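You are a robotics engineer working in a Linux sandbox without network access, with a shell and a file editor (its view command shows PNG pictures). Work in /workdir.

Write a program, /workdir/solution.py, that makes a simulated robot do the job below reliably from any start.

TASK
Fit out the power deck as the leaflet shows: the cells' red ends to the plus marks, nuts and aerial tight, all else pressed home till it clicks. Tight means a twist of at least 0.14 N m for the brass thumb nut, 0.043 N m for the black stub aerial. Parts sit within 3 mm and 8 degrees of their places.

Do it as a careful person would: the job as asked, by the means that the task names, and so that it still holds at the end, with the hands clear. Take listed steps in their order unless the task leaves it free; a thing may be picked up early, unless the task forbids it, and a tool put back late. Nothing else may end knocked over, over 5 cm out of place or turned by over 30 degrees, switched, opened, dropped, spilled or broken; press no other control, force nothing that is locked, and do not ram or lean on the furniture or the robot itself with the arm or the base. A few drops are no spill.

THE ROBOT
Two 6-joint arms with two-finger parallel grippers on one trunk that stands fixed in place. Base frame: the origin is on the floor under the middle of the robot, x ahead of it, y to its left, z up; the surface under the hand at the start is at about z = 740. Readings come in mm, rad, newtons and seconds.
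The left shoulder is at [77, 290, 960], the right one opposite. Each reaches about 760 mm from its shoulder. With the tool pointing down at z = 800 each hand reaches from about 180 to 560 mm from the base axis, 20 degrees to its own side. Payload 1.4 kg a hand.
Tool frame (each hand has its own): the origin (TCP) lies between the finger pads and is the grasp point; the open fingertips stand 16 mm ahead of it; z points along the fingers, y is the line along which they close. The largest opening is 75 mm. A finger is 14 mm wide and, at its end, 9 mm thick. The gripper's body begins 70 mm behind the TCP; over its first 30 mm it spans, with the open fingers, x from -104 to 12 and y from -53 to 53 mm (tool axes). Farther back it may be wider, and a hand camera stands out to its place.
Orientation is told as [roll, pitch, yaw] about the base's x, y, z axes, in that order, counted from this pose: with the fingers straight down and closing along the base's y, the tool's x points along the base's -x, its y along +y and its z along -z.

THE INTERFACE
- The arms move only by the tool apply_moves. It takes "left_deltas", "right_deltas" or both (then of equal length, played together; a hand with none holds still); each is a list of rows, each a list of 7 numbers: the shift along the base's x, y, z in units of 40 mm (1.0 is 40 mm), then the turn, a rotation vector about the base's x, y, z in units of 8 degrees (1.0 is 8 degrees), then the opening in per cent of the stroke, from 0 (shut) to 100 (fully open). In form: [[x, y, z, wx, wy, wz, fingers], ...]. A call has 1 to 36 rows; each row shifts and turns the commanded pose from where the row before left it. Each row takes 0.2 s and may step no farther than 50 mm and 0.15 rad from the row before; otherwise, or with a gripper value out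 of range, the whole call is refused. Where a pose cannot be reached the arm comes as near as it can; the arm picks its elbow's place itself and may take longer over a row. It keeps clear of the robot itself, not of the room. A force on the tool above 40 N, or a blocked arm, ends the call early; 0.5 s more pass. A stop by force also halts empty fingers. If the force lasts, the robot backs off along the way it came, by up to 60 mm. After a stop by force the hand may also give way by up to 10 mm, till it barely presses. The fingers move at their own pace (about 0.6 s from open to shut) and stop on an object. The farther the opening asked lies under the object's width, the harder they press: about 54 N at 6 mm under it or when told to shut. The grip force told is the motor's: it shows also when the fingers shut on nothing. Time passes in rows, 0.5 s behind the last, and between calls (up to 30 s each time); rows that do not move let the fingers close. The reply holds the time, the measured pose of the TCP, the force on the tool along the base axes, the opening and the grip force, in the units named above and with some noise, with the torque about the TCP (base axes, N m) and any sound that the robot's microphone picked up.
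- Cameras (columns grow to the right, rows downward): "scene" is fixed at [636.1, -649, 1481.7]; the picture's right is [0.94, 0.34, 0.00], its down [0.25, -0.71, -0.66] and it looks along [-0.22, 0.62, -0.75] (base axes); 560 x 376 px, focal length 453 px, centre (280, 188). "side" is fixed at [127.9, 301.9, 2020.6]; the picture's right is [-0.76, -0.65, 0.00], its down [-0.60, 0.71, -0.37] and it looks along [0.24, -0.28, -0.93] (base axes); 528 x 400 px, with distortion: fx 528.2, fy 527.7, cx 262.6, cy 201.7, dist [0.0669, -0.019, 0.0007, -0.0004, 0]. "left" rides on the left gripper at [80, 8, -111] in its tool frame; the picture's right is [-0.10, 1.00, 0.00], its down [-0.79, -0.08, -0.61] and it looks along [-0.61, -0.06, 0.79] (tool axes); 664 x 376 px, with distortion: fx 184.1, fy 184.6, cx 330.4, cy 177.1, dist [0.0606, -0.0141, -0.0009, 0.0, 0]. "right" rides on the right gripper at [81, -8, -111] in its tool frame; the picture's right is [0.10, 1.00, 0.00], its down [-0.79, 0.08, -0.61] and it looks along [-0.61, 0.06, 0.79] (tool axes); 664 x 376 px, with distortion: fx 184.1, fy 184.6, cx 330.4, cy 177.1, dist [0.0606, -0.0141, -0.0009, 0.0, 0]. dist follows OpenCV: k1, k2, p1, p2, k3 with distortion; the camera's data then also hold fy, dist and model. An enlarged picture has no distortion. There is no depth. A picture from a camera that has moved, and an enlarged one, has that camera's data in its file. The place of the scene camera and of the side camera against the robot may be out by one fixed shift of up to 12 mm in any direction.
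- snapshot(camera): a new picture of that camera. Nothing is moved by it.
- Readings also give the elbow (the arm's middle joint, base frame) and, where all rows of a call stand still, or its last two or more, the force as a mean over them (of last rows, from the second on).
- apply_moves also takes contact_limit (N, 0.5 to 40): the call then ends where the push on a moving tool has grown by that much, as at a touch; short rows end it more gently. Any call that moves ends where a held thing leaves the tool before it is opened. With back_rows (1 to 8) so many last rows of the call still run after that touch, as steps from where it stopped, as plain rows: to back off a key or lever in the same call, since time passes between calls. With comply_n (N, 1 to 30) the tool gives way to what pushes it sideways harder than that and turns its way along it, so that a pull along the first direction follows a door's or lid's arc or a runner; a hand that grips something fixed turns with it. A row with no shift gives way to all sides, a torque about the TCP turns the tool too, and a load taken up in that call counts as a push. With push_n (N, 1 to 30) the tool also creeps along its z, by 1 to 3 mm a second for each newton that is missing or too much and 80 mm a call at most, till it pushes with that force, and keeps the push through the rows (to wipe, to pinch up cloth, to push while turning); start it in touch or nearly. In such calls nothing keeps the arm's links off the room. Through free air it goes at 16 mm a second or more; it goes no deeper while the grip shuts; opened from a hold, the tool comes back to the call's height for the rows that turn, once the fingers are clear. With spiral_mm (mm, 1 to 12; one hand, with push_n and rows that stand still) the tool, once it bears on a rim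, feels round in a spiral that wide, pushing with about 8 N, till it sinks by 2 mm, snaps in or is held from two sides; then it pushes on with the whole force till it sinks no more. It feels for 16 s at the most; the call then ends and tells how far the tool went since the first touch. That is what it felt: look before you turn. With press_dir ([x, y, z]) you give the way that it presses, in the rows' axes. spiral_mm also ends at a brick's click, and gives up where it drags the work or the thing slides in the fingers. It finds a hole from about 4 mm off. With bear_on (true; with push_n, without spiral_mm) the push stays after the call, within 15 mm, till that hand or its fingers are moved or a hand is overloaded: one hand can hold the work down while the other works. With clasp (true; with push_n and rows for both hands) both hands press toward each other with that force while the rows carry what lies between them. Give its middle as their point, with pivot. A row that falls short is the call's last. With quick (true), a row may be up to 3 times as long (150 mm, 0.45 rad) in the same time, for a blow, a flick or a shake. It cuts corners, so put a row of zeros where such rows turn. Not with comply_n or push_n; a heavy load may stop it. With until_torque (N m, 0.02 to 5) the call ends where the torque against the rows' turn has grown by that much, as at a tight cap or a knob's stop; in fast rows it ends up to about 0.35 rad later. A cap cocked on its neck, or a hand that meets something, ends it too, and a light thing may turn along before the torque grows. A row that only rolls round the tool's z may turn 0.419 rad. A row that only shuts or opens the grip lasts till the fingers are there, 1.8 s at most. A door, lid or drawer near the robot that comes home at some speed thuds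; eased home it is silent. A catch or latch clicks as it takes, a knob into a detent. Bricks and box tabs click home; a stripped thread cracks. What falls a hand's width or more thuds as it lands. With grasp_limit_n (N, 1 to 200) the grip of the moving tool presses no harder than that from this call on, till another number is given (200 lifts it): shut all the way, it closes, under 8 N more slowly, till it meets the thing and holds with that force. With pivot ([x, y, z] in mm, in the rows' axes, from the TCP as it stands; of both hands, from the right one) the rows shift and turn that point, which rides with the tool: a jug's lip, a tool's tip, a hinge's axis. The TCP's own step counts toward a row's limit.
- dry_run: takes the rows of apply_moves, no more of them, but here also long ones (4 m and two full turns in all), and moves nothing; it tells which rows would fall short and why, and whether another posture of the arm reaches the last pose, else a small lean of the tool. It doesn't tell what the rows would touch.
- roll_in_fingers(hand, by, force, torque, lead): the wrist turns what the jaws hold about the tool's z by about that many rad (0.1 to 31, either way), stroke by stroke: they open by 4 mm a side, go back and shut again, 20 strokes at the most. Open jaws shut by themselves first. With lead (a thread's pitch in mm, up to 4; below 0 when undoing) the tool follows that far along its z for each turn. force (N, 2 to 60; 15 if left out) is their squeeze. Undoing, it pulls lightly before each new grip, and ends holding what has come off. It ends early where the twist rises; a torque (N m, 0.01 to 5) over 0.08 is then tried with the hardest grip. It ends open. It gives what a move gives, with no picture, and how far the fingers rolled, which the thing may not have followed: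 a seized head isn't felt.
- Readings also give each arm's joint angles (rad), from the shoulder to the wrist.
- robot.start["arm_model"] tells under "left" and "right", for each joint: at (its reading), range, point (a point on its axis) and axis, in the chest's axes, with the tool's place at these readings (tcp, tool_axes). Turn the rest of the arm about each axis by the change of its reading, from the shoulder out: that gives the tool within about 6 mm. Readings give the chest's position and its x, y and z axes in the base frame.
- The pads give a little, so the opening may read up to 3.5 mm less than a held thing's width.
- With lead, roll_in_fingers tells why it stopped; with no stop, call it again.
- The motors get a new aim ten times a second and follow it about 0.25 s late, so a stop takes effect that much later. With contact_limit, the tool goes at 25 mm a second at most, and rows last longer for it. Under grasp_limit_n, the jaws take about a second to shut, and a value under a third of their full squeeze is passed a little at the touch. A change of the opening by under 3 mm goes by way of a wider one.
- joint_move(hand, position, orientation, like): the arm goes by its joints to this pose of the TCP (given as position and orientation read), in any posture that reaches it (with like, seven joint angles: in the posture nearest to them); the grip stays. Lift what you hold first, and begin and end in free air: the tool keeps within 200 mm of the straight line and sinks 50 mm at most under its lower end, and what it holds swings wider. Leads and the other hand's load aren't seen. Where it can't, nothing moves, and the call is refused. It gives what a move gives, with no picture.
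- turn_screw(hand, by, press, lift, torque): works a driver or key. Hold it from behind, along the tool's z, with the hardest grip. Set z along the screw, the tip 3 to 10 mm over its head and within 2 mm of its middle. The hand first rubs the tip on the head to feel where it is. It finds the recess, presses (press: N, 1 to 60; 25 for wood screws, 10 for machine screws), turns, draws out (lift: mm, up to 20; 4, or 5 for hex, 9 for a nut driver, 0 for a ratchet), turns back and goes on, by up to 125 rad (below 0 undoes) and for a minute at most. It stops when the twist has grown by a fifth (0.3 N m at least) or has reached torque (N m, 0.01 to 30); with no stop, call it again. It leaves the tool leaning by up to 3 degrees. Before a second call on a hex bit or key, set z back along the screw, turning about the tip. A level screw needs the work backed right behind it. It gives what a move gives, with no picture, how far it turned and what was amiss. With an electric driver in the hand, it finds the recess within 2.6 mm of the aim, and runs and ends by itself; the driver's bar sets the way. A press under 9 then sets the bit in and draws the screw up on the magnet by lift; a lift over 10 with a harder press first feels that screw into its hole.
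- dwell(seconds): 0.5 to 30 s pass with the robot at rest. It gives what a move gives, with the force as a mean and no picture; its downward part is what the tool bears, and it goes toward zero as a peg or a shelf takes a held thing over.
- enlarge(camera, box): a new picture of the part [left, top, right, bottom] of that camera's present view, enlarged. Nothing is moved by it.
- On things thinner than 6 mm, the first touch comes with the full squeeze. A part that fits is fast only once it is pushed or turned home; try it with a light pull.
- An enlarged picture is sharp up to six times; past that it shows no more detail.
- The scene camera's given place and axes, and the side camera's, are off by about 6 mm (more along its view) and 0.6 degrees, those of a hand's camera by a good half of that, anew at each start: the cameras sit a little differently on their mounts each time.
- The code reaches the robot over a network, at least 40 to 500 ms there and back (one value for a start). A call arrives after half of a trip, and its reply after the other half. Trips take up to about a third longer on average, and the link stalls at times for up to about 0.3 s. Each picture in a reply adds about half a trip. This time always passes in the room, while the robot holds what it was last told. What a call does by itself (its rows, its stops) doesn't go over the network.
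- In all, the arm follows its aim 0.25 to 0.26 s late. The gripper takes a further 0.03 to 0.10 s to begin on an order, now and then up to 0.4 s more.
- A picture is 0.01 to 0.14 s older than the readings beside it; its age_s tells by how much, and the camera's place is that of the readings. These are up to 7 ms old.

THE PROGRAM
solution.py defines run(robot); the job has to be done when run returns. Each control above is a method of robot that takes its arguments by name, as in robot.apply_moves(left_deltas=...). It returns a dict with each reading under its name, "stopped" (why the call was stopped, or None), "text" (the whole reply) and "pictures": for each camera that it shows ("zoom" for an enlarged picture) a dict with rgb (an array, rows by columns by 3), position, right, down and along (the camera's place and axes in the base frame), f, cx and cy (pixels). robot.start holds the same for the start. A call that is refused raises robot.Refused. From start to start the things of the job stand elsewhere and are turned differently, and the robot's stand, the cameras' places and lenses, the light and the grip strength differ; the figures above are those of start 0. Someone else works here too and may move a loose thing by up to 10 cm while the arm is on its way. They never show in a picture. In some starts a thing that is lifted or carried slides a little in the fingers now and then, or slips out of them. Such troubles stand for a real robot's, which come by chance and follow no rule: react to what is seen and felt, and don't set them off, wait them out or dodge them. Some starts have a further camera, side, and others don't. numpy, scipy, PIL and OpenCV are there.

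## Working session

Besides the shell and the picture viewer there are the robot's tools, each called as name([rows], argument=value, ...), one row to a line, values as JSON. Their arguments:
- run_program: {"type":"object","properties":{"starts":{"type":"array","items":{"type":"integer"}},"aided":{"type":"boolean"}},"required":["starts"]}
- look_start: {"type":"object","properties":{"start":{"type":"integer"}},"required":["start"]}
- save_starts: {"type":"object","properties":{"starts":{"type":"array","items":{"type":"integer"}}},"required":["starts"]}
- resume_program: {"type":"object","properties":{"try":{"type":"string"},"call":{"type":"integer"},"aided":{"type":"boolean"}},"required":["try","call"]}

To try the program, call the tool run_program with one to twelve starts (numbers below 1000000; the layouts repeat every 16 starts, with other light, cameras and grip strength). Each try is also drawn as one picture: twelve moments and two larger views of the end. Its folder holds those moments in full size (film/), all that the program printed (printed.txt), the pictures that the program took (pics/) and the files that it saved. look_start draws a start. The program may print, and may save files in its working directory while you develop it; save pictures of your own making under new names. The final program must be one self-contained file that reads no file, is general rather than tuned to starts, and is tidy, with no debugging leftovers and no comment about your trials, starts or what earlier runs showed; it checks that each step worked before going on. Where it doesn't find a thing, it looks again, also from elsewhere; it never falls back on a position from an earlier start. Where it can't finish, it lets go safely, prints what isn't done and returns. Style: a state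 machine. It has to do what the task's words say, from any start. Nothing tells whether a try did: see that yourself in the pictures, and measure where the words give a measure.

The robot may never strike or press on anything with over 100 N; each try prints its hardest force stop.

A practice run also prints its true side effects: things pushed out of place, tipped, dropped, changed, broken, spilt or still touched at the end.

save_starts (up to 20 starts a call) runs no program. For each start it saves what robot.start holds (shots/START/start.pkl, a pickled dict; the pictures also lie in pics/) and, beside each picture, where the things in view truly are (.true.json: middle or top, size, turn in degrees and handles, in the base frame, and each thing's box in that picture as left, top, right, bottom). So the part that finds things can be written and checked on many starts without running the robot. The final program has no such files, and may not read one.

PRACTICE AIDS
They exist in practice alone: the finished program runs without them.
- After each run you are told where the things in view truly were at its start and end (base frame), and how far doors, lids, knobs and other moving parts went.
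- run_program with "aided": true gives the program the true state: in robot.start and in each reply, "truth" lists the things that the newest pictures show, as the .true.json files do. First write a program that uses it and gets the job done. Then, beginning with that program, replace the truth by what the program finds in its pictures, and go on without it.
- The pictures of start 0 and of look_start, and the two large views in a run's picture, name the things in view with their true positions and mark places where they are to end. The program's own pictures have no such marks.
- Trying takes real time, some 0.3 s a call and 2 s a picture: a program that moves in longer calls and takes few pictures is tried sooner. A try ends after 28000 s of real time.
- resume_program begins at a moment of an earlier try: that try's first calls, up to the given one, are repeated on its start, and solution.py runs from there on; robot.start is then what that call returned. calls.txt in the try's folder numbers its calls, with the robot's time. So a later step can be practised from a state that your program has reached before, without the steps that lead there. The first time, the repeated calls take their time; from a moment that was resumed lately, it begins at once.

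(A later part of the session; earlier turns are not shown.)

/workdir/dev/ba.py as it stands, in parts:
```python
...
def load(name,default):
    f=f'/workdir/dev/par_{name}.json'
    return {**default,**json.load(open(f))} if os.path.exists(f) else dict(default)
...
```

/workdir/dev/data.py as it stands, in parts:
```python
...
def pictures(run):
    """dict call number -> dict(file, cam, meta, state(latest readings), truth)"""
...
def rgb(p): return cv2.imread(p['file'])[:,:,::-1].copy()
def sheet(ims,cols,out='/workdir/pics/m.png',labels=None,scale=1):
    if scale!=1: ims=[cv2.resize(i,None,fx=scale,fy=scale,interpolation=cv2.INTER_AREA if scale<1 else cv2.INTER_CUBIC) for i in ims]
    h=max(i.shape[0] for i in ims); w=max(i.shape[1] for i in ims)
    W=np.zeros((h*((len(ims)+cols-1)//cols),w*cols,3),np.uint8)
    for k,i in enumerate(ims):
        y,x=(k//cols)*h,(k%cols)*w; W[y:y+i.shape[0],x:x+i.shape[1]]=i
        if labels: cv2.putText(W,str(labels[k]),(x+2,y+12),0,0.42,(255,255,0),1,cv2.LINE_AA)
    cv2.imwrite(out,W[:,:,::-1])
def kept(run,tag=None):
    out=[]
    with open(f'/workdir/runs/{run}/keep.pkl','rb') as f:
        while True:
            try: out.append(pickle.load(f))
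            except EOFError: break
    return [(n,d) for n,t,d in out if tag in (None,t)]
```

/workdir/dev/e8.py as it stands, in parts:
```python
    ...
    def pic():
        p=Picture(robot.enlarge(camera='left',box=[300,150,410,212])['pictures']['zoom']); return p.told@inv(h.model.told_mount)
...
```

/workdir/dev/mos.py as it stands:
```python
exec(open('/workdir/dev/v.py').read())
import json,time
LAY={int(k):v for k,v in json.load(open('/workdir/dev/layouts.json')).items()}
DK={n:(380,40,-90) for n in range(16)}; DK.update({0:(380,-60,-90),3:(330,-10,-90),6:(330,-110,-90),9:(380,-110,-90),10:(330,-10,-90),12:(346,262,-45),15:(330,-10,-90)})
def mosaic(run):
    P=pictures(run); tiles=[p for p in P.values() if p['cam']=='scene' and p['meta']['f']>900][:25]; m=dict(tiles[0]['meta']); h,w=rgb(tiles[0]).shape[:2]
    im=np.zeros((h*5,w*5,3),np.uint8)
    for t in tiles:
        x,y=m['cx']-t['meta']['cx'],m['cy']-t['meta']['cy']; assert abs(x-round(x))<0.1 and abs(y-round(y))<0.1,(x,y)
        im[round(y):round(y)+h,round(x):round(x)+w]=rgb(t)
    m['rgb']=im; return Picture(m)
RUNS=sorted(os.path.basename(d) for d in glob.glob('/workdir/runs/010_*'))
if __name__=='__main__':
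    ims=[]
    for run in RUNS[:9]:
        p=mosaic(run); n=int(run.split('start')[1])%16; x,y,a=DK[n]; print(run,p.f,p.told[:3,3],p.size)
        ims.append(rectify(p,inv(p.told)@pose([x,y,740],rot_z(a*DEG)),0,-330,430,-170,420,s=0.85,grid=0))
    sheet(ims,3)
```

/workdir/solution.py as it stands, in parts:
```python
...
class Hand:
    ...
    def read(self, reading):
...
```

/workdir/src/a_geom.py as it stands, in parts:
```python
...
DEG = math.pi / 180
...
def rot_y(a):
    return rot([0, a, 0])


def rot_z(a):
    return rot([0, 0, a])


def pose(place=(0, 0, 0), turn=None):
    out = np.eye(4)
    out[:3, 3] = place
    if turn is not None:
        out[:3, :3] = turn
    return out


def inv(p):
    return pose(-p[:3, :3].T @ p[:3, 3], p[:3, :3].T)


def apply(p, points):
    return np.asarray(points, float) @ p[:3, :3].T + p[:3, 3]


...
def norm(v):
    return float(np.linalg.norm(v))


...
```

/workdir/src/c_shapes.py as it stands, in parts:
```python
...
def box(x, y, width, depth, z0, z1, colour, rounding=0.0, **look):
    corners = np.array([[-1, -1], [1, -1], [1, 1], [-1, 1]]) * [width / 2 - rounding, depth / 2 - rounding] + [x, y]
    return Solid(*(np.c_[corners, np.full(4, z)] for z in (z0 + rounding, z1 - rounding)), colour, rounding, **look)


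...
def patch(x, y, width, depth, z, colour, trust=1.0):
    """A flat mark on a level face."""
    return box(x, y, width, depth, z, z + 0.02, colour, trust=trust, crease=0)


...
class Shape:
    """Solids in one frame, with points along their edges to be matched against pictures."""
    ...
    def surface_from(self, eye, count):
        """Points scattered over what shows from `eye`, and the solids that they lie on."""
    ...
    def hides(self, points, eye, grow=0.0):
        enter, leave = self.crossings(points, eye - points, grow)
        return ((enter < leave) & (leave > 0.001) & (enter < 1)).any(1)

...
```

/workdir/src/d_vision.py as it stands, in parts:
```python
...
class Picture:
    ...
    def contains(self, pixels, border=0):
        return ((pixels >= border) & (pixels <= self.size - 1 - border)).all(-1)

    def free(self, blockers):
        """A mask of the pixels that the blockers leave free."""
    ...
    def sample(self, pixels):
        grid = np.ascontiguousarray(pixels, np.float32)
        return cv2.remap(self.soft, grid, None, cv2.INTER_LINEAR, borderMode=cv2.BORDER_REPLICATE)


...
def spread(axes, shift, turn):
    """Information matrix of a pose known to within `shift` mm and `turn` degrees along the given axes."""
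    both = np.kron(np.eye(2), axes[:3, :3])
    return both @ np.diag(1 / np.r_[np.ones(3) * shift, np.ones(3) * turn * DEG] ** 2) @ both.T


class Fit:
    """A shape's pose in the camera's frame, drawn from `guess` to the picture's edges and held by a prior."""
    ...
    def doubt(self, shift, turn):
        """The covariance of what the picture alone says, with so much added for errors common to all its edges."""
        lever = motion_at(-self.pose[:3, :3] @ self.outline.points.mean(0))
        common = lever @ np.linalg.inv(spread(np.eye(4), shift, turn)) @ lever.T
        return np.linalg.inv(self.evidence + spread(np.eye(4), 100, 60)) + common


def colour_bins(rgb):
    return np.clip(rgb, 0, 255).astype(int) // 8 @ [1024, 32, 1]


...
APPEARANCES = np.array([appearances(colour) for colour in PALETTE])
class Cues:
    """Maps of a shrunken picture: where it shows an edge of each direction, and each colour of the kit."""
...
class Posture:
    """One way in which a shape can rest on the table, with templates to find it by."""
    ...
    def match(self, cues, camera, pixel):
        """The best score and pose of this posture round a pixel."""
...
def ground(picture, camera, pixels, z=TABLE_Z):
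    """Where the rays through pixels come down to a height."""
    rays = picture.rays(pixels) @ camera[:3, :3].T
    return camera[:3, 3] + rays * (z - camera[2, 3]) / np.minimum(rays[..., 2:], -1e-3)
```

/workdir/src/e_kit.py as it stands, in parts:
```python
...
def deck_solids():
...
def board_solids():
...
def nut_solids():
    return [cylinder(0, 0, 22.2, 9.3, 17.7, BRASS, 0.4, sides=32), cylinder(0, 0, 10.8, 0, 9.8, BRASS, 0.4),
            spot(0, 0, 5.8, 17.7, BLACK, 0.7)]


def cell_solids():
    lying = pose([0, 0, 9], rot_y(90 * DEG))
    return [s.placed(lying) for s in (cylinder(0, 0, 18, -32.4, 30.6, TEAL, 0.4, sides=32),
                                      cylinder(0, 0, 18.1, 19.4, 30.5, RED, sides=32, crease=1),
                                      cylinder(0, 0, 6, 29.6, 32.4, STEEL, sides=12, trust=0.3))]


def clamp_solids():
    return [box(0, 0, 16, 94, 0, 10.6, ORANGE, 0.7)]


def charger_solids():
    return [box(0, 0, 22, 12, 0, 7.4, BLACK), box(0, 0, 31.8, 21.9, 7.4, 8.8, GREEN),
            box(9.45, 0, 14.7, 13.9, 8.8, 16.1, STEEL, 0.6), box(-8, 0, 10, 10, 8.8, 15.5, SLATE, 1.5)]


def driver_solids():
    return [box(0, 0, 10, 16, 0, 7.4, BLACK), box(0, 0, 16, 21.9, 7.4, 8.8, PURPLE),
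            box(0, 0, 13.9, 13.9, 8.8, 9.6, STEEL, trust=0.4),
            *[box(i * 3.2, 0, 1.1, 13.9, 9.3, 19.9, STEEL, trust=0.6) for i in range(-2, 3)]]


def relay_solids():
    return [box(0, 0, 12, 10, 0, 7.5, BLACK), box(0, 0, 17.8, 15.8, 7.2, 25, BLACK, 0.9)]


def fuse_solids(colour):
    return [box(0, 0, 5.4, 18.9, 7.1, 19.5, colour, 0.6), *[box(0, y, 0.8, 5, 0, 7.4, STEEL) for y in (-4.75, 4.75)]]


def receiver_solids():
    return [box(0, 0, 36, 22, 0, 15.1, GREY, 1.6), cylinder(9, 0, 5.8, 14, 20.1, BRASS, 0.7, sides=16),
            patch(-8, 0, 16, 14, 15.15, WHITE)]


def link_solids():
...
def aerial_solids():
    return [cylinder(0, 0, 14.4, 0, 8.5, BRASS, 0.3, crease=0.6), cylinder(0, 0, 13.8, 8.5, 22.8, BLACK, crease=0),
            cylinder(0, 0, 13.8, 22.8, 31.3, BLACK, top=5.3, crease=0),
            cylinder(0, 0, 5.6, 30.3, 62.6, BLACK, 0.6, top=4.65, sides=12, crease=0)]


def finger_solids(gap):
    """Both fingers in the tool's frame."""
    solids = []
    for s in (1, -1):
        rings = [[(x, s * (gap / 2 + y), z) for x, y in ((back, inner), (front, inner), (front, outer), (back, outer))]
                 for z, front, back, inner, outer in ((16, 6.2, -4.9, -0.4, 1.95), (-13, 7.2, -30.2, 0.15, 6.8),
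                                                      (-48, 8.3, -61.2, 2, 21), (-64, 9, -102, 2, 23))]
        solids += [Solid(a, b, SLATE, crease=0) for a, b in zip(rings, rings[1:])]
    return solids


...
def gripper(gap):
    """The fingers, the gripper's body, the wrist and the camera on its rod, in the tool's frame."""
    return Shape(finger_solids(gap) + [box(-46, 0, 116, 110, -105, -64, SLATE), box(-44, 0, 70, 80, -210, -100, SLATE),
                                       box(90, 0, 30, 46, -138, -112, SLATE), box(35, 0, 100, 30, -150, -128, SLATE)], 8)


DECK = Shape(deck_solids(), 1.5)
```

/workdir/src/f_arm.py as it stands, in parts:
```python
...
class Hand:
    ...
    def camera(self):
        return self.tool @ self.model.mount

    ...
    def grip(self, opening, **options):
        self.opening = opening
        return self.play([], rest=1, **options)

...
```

View /workdir/pics/m.png

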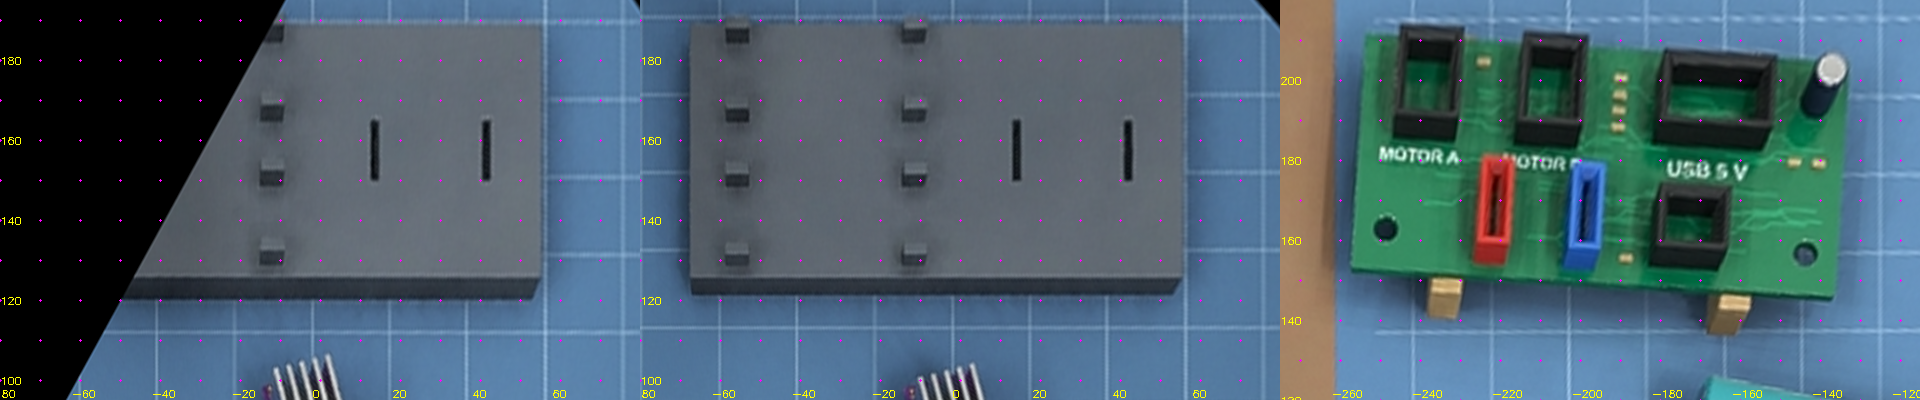

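```bash
cd /workdir; python3 - <<'E'
s=open('src/e_kit.py').read()
s=s.replace('''def finger_solids(gap):''','''def stand_solids():
    return [box(0, 0, 124, 63.5, 0, 8, GREY), *[patch(x, 0, 2, 15, 8, BLACK) for x in (20, 48)],
            *[box(x, y, 6, 3, 8, 12, GREY, trust=0.4) for x in (-50, -6) for y in (-27.8, -8.1, 8.1, 27.8)]]


def rest_solids():
    return [box(x, 0, 8, 64, 0, 10, WOOD) for x in (-36, 36)]


def finger_solids(gap):''')
s=s.replace('''DECK = Shape(deck_solids(), 1.5)''','''class Kind:
    """A kind of thing: its shape, how it lies about, and where the fingers can pinch it.

    `fold` is how often a turn about z brings it back to itself (0: always). A pinch is the axis along which the
    fingers close, and the middle and size of the box that they close on. Above `floor` a seated part is free to grip.
    """

    def __init__(self, name, solids, fold, pinches=(), floor=0.0, lying=None, raised=0.0):
        self.name, self.shape, self.fold, self.floor = name, Shape(solids, 0.8), fold, floor
        self.pinches = [(axis, np.array(middle, float), np.array(size, float)) for axis, middle, size in pinches]
        low, high = self.shape.corners.min(0), self.shape.corners.max(0)
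        self.middle, self.radius = (low + high) / 2, norm(high - low) / 2
        self.symmetries = [pose(turn=rot_z(k * 2 * math.pi / (fold or 24))) for k in range(fold or 24)]
        self.usual = self.posture(np.eye(3) if lying is None else lying, raised)

    def posture(self, turn, raised=0.0):
        rest = pose(-turn @ self.middle, turn)
        rest[2, 3] += raised - min(apply(rest, s.rings)[..., 2].min() - s.rounding for s in self.shape.solids)
        fold = self.fold if abs(turn[2, 2]) > 0.99 else 1
        count = math.ceil(max(24, 1.25 * self.radius) / fold) if fold else 1
        return Posture(self.shape, rest, np.arange(count) * 2 * math.pi / count / (fold or 1))


X, Y = 0, 1
ON_SIDE = rot_y(90 * DEG)
DECK = Kind('deck', deck_solids(), 1)
STAND = Kind('stand', stand_solids(), 1)
REST = Kind('board rest', rest_solids(), 2)
BOARD = Kind('board', board_solids(), 1, [(Y, (22, -1, 5.2), (17, 47.3, 7))], 1.7, raised=10)
NUT = Kind('thumb nut', nut_solids(), 0, [(Y, (0, 0, 13.5), (5, 22.2, 8.4))], 6)
CELL = Kind('cell', cell_solids(), 1, [(Y, (0, 0, 9), (24, 18, 7))], 2)
CLAMP = Kind('clamp', clamp_solids(), 2, [(X, (0, 0, 5.3), (16, 24, 10))], 0.5)
CHARGER = Kind('charger', charger_solids(), 1, [(Y, (7, 0, 12.4), (10, 13.9, 7)), (X, (1.9, 0, 12.2), (29.8, 9, 6.4))], 8.8)
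DRIVER = Kind('driver', driver_solids(), 2, [(X, (0, 0, 14.6), (13.9, 13.9, 10.5)), (Y, (0, 0, 14.6), (13.9, 13.9, 10.5))], 8.8)
RELAY = Kind('relay', relay_solids(), 2, [(axis, (0, 0, 16), (17.8, 15.8, 17)) for axis in (X, Y)], 8)
RED_FUSE, BLUE_FUSE = (Kind(name, fuse_solids(colour), 2, [(axis, (0, 0, 13.3), (5.4, 18.9, 12.4)) for axis in (X, Y)], 7, ON_SIDE)
                       for name, colour in (('red fuse', RED), ('blue fuse', BLUE)))
RECEIVER = Kind('receiver', receiver_solids(), 1, [(Y, (0, 0, 7.5), (20, 22, 12)), (X, (0, 0, 7.5), (36, 18, 12))], 2)
LINK = Kind('arming link', link_solids(), 2, [(axis, (0, 0, 14), (18.9, 11.9, 12)) for axis in (Y, X)], 7.5)
AERIAL = Kind('aerial', aerial_solids(), 0, [(Y, (0, 0, 14.5), (4, 13.8, 14))], 8.5)

# The leaflet, step by step: what goes where on the deck
ON_BOARD = np.array([46, 19, 9.7])
LEAFLET = [[(BOARD, (46, 19, 8))],
           [(NUT, (-6, 0, 9.7)), (NUT, (98, 0, 9.7))],
           [(CELL, (-66, 17, 4.3)), (CELL, (-66, -17, 4.3))],
           [(CLAMP, (-88, 0, 23.6))],
           [(CHARGER, ON_BOARD + (26, 14, 0)), (DRIVER, ON_BOARD + (-44, 14, 0)), (DRIVER, ON_BOARD + (-14, 14, 0))],
           [(BLUE_FUSE, ON_BOARD + (-4, -16, 0)), (RED_FUSE, ON_BOARD + (-26, -16, 0)), (RELAY, ON_BOARD + (22, -17, 0))],
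           [(RECEIVER, (30, -33, 0))],
           [(LINK, (74, -33, 0)), (AERIAL, (39, -33, 15.1))]]''')
open('src/e_kit.py','w').write(s)
E
cat > src/g_find.py <<'E'


# ---------------------------------------------------------------------------
# Finding things
# ---------------------------------------------------------------------------

class Thing:
    """Something on the bench, with its pose and how well that is known."""

    def __init__(self, kind, where, quality=1.0, covariance=None):
        self.kind, self.pose, self.quality, self.covariance = kind, where, quality, covariance

    @property
    def middle(self):
        return apply(self.pose, self.kind.middle)

    def blocker(self, camera):
        return self.kind.shape, inv(camera) @ self.pose, 0.5


class View:
    """A picture of the bench from a known place."""

    def __init__(self, picture, camera, deck, blockers):
        self.picture, self.camera, self.blockers = picture, camera, blockers
        self.cues = Cues(picture, 2, 16, blockers)
        self.free = picture.free(blockers) > 0
        red, green, blue = np.moveaxis(cv2.medianBlur(picture.rgb.clip(0, 255).astype(np.uint8), 7).astype(np.float32), 2, 0)
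        light = red + green + blue + 1
        warmth = (red - blue) / light
        pixels = np.mgrid[:picture.size[1], :picture.size[0]][::-1].transpose(1, 2, 0)
        in_front = apply(inv(deck), ground(picture, camera, pixels))[..., 1] < 220
        table = (warmth > 0.08) & (warmth < 0.3) & (light > 170)
        mat = (warmth < -0.12) & (warmth > -0.45) & (light > 170)
        pale = (np.abs(warmth) < 0.12) & (light > 380) & in_front
        bare = (table | mat | pale) & (np.abs(green / light - 0.33) < 0.04)
        count, labels, sizes, _ = cv2.connectedComponentsWithStats(bare.astype(np.uint8), connectivity=4)
        self.bare = bare & (sizes[labels, cv2.CC_STAT_AREA] > 2500)

    def at(self, mask, points, outside=False):
        """A mask's values where these points show."""
        pixels = np.round(self.picture.pixels(apply(inv(self.camera), points))).astype(int)
        inside = self.picture.contains(pixels)
        x, y = np.moveaxis(np.clip(pixels, 0, self.picture.size - 1), -1, 0)
        return np.where(inside, mask[y, x], outside)

    def measure(self, thing, others=()):
        """The thing as this picture has it, near where it was thought to be, with the quality of the match."""
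        shape, into, axes = thing.kind.shape, inv(self.camera), np.kron(np.eye(2), self.camera[:3, :3])
        blockers = self.blockers + [other.blocker(self.camera) for other in others
                                    if norm(other.middle - thing.middle) < other.kind.radius + thing.kind.radius + 20]
        guess, information = into @ thing.pose, axes.T @ np.linalg.inv(thing.covariance) @ axes
        fit = Fit(self.picture, shape, guess, guess, information, blockers, (8, 5, 3), 400)
        if fit.count < 30:
            return Thing(thing.kind, thing.pose, 0.0, thing.covariance)
        where = self.camera @ fit.pose
        surface, solids = shape.surface_from(inv(fit.pose)[:3, 3], 150)
        surface = apply(where, surface)
        shown = self.at(self.free, surface)
        colours = self.picture.sample(self.picture.pixels(apply(into, surface))[None])[0]
        likely = APPEARANCES[shape.colours[solids], colour_bins(colours)]
        colour = (likely / (likely + self.cues.common[colour_bins(colours)]))[shown].sum() / max(shown.sum(), 75)
        rim = fit.outline.is_outline
        around = apply(where, fit.outline.points[rim] + 4 * fit.outline.outward[rim])
        around = around[~shape.hides(apply(inv(where), around), inv(fit.pose)[:3, 3], 1.5)]
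        room = self.at(self.bare, around)[self.at(self.free, around)].mean() if len(around) else 0
        covariance = np.linalg.inv(np.linalg.inv(fit.doubt(0.5, 0.5)) + information)
        result = Thing(thing.kind, where, fit.score * colour, axes @ covariance @ axes.T)
        result.parts = fit.score, colour, room, shown.mean()  # dev
        return result

    def candidates(self, postures):
        """Rough matches of (kind, posture) pairs all over the picture, best first."""
        cues, found = self.cues, []
        step = cues.shrink * (2 * cues.reach + 1)
        busy = cv2.blur((self.free & ~self.bare).astype(np.float32), (step + 16, step + 16))
        for pixel in np.mgrid[step // 2:self.picture.size[0]:step, step // 3:self.picture.size[1]:step].reshape(2, -1).T:
            if norm(ground(self.picture, self.camera, pixel) - self.camera[:3, 3]) > 800:
                continue
            for kind, posture in postures:
                score, where = posture.match(cues, self.camera, pixel)
                if score > 0.1:
                    found.append(Thing(kind, where, score, np.linalg.inv(spread(np.eye(4), [4, 4, 2.5], [2.5, 2.5, 8]))))
        return sorted(found, key=lambda thing: -thing.quality)
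E
cat > dev/det.py <<'E'
exec(open('/workdir/dev/mos.py').read().split("if __name__")[0])
NAMES={'green main board':BOARD,'brass thumb nut':NUT,'teal round cell':CELL,'orange cell clamp':CLAMP,'finned motor driver':DRIVER,'green charger module':CHARGER,'red fuse':RED_FUSE,'blue fuse':BLUE_FUSE,'black relay':RELAY,'grey radio receiver':RECEIVER,'black stub aerial':AERIAL,'yellow arming link':LINK}
KINDS=list(NAMES.values())+[STAND]
def truth(run,D):
    n=int(run.split('start')[1])%16; x,y,a=DK[n]; M=D@inv(pose([x,y,748],rot_z(a*DEG)))
    return [(NAMES[t['name']],apply(M,t['centre'])) for t in LAY[n] if t['name'] in NAMES]
if __name__=='__main__':
  rows=[]
  for run in sys.argv[1:]:
    P=pictures(run)
    for n,k in kept(run,'survey'):
        t=time.time(); p=pic(P[n]); cam=k['camera']; bl=[(Shape(gripper(12).solids[:8],50),inv(k['mount']),1.5),(DECK.shape,inv(cam)@k['D'],1.0)]
        v=View(p,cam,k['D'],bl); t1=time.time(); C=v.candidates([(K,K.usual) for K in KINDS]); t2=time.time(); T=truth(run,k['D']); done=[]; hit=set()
        for c in C:
            if any(o.kind is c.kind and norm(o.middle-c.middle)<c.kind.radius for o in done): continue
            done.append(c); m=v.measure(c)
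            if not m.quality: continue
            d,i=min([(norm((m.middle-q)[:2]),i) for i,(K,q) in enumerate(T) if K is c.kind] or [(0,-1)])
            good=d<12 if i>=0 else norm(apply(inv(k['D']),m.middle)[:2]-[20,140])<60
            if good: hit.add(i)
            rows.append((run,n,c.kind.name,good,c.quality,*m.parts,d,apply(inv(k['D']),m.middle)))
        for i,(K,q) in enumerate(T):
            if i not in hit and p.contains(p.pixels(apply(inv(cam),q)),25) and v.at(v.free,q): print('MISS',run,n,K.name)
        print(run,n,len(C),len(done),np.array([t1-t,t2-t1,time.time()-t2]),file=sys.stderr)
  pickle.dump(rows,open('/tmp/rows.pkl','wb'))
E
python3 dev/det.py 012_start17 012_start18 012_start22 012_start28 2>/tmp/err; tail -5 /tmp/err
cat > dev/t.py <<'E'
import pickle,numpy as np
np.set_printoptions(precision=2,suppress=True,linewidth=200)
R=pickle.load(open('/tmp/rows.pkl','rb'))
for name in sorted({r[2] for r in R}):
    for good in (True,False):
        rs=[r for r in R if r[2]==name and r[3]==good]; rs.sort(key=lambda r:r[5]*r[6]*min(1,r[7]+.3)*(1 if good else -1))
        if good: print(name,len(rs),'median',np.median([r[4:10] for r in rs],0))
        for r in rs[:2]: print('   ','ok ' if good else 'BAD',r[0][-2:],r[1],np.array(r[4:10]),r[10].round())
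E
python3 dev/t.py
```

```text
MISS 012_start22 22 thumb nut
MISS 012_start22 26 thumb nut
MISS 012_start22 28 cell
MISS 012_start28 54 clamp
MISS 012_start28 56 clamp
MISS 012_start28 70 clamp
012_start28 72 109 66 [0.11 2.09 2.11]
012_start28 74 125 79 [0.11 2.16 2.84]
012_start28 76 70 51 [0.1  2.05 1.52]
012_start28 78 79 47 [0.1  1.89 1.43]
012_start28 134 149 102 [0.11 2.26 3.4 ]
aerial 17 median [0.68 0.92 0.89 0.89 1.   2.82]
    ok  18 48 [0.22 0.76 0.74 0.91 0.72 9.36] [117. 204.  22.]
    ok  22 81 [0.7  0.93 0.82 0.9  1.   4.56] [214. 180.  23.]
    BAD 18 44 [ 0.16  0.89  0.8   0.9   0.69 15.04] [114. 199.  21.]
    BAD 18 108 [  0.14   0.73   0.79   0.73   0.97 350.22] [423.  30.  21.]
arming link 13 median [0.31 0.91 0.79 0.82 1.   3.52]
    ok  18 36 [0.2  0.93 0.74 0.57 0.89 2.6 ] [246.   9.   9.]
    ok  17 42 [0.25 0.89 0.75 0.84 0.81 2.06] [131. 208.  10.]
    BAD 18 22 [  0.17   0.55   0.65   0.65   0.55 419.69] [-159.  -91.    9.]
    BAD 18 26 [  0.15   0.64   0.5    0.82   0.86 428.14] [-179.   31.    8.]
blue fuse 14 median [0.45 0.94 0.86 0.98 1.   1.27]
    ok  17 110 [0.31 0.94 0.67 0.94 1.   1.36] [271. 176.  -6.]
    ok  28 74 [0.43 0.87 0.82 0.74 1.   4.64] [-12. 195.  -7.]
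    BAD 18 108 [ 0.23  0.82  0.72  1.    0.86 14.17] [157.  -3.  -8.]
    BAD 22 30 [  0.13   0.77   0.71   0.34   0.6  289.23] [-175.  149.   -5.]
board 20 median [0.24 0.86 0.76 0.39 0.72 2.11]
    ok  28 52 [0.15 0.72 0.73 0.32 0.6  2.21] [-196.  194.    6.]
    ok  18 30 [0.37 0.84 0.79 0.19 0.97 2.84] [-196.  174.    7.]
    BAD 28 76 [  0.12   0.36   0.42   0.01   0.92 572.57] [280. 516.   7.]
    BAD 22 85 [  0.13   0.44   0.29   0.     0.99 390.8 ] [119. 418.  -0.]
cell 42 median [0.42 0.93 0.81 0.93 1.   3.09]
    ok  28 56 [0.11 0.94 0.42 0.92 0.31 2.04] [  0. 242.  -0.]
    ok  22 26 [0.11 0.71 0.62 1.   0.45 4.19] [-169.  -32.   -1.]
    BAD 22 28 [ 0.49  0.88  0.85  1.    0.97 12.19] [-154.  -31.  -15.]
    BAD 22 81 [  0.21   0.94   0.45   0.83   0.66 485.57] [159. 332.   0.]
charger 7 median [0.43 0.91 0.74 0.85 1.   2.22]
    ok  17 110 [0.34 0.91 0.71 0.52 1.   1.55] [319. 140.   1.]
    ok  22 85 [0.24 0.91 0.65 0.88 0.73 4.05] [161. 170.   1.]
    BAD 22 81 [  0.28   0.83   0.6    0.73   0.84 164.91] [173. 330.   2.]
    BAD 28 26 [  0.11   0.86   0.47   1.     0.43 311.52] [-31. 130.  -2.]
clamp 15 median [0.45 0.98 0.68 0.98 0.97 2.36]
    ok  28 62 [0.17 1.   0.28 1.   0.92 2.04] [136. 112.  -2.]
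    ok  28 58 [ 0.27  0.88  0.39  1.    0.97 10.88] [131. 119.  -3.]
    BAD 28 134 [  0.21   0.75   0.71   0.89   0.75 356.63] [490. 162.  -5.]
    BAD 22 79 [  0.2    0.76   0.62   0.76   0.87 306.23] [577. 168.  -5.]
driver 31 median [0.26 0.9  0.58 0.71 1.   2.88]
    ok  18 42 [0.22 0.74 0.43 0.84 1.   9.47] [ 5. 95.  1.]
    ok  18 34 [0.25 0.97 0.5  0.35 0.97 2.22] [  69. -118.   -0.]
    BAD 18 22 [  0.3    0.7    0.77   0.87   1.   235.24] [-227.   20.    1.]
    BAD 22 24 [  0.11   0.7    0.7    0.78   0.53 450.43] [-442.   89.    2.]
receiver 13 median [0.53 0.91 0.79 0.91 1.   2.43]
    ok  28 30 [0.31 0.66 0.69 0.96 0.8  7.56] [ -62. -102.   14.]
    ok  18 30 [0.52 0.86 0.69 1.   1.   1.75] [-235.   17.    2.]
    BAD 28 32 [  0.18   0.78   0.82   1.     0.65 235.6 ] [-34. 131.   3.]
    BAD 22 81 [  0.23   0.82   0.77   0.79   0.83 468.45] [171. 329.   3.]
red fuse 13 median [0.46 0.97 0.78 1.   1.   2.18]
    ok  28 28 [0.42 0.97 0.65 1.   1.   2.07] [-162.  -17.   -8.]
    ok  18 28 [0.41 0.91 0.71 0.99 1.   4.59] [-233.  -37.  -10.]
    BAD 22 30 [  0.34   0.84   0.65   0.67   1.   367.88] [-178.  -18.  -15.]
    BAD 18 44 [  0.38   0.72   0.73   0.6    0.92 180.07] [-120.  108.  -11.]
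relay 22 median [0.46 0.96 0.81 0.99 1.   2.93]
    ok  22 73 [0.25 0.62 0.71 0.79 0.75 1.93] [ 119. -108.    4.]
    ok  18 32 [0.14 0.85 0.54 0.9  0.74 4.7 ] [  6. -92.   4.]
    BAD 17 106 [  0.3    0.88   0.88   0.71   0.71 435.2 ] [428.  48.   4.]
    BAD 18 108 [  0.29   0.91   0.84   0.73   0.81 438.58] [423.  38.   3.]
stand 19 median [0.33 0.92 0.6  0.74 1.   0.  ]
    ok  22 83 [0.14 0.88 0.22 1.   1.   0.  ] [ -7. 163.  -0.]
    ok  22 81 [0.18 0.87 0.4  0.97 0.96 0.  ] [ -1. 162.   1.]
    BAD 18 112 [0.12 0.79 0.52 0.9  0.55 0.  ] [508.  50.  -3.]
    BAD 22 65 [0.2  0.62 0.65 0.62 0.89 0.  ] [380.  19.   3.]
thumb nut 32 median [0.62 0.95 0.71 0.93 1.   1.93]
    ok  22 28 [0.3  0.83 0.32 0.94 1.   3.86] [-228.  -68.   -5.]
    ok  22 24 [0.38 1.   0.37 1.   1.   1.12] [-230.  -65.   -2.]
    BAD 18 108 [  0.33   0.75   0.47   0.89   1.   416.63] [248.  -3.  -1.]
    BAD 28 22 [  0.22   0.57   0.53   0.86   1.   382.48] [280.  88.   3.]
```

```bash
cd /workdir; cat > dev/t.py <<'E'
exec(open('/workdir/dev/v.py').read())
L=[('22',22),('22',28),('28',54),('28',62),('18',108),('22',81)]
sheet([rgb(pictures('012_start'+r)[n]) for r,n in L],3,labels=L,scale=0.8)
E
python3 dev/t.py; grep -h -A1 errors runs/012_start22/dbg.txt | cut -c1-200
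```

```text
20 errors [36.92 28.14 -2.62 -0.25 -0.76 -4.04  1.8   0.81 -1.01  0.51 -1.4   5.56  0.3   1.06  1.95  0.13 -0.12 -0.04 -0.07 -0.08 -0.05  0.01  0.11 -0.32 -0.99  0.1   0.13 -0.39]
22 survey [-337.19  -93.21   -8.  ] 300.0 55 472
--
61 errors [-18.6   30.51   5.46  -0.1   -1.29  -4.25  -1.89   1.5    1.69   1.02   1.33  -2.02  -0.01  -0.45  -0.33   0.11  -0.09  -0.05  -0.04  -0.03  -0.09  -0.01   0.91   0.01  -2.21   0.03  -0.14 
63 survey [331.14 -32.2   -8.  ] 300.0 56 241
```

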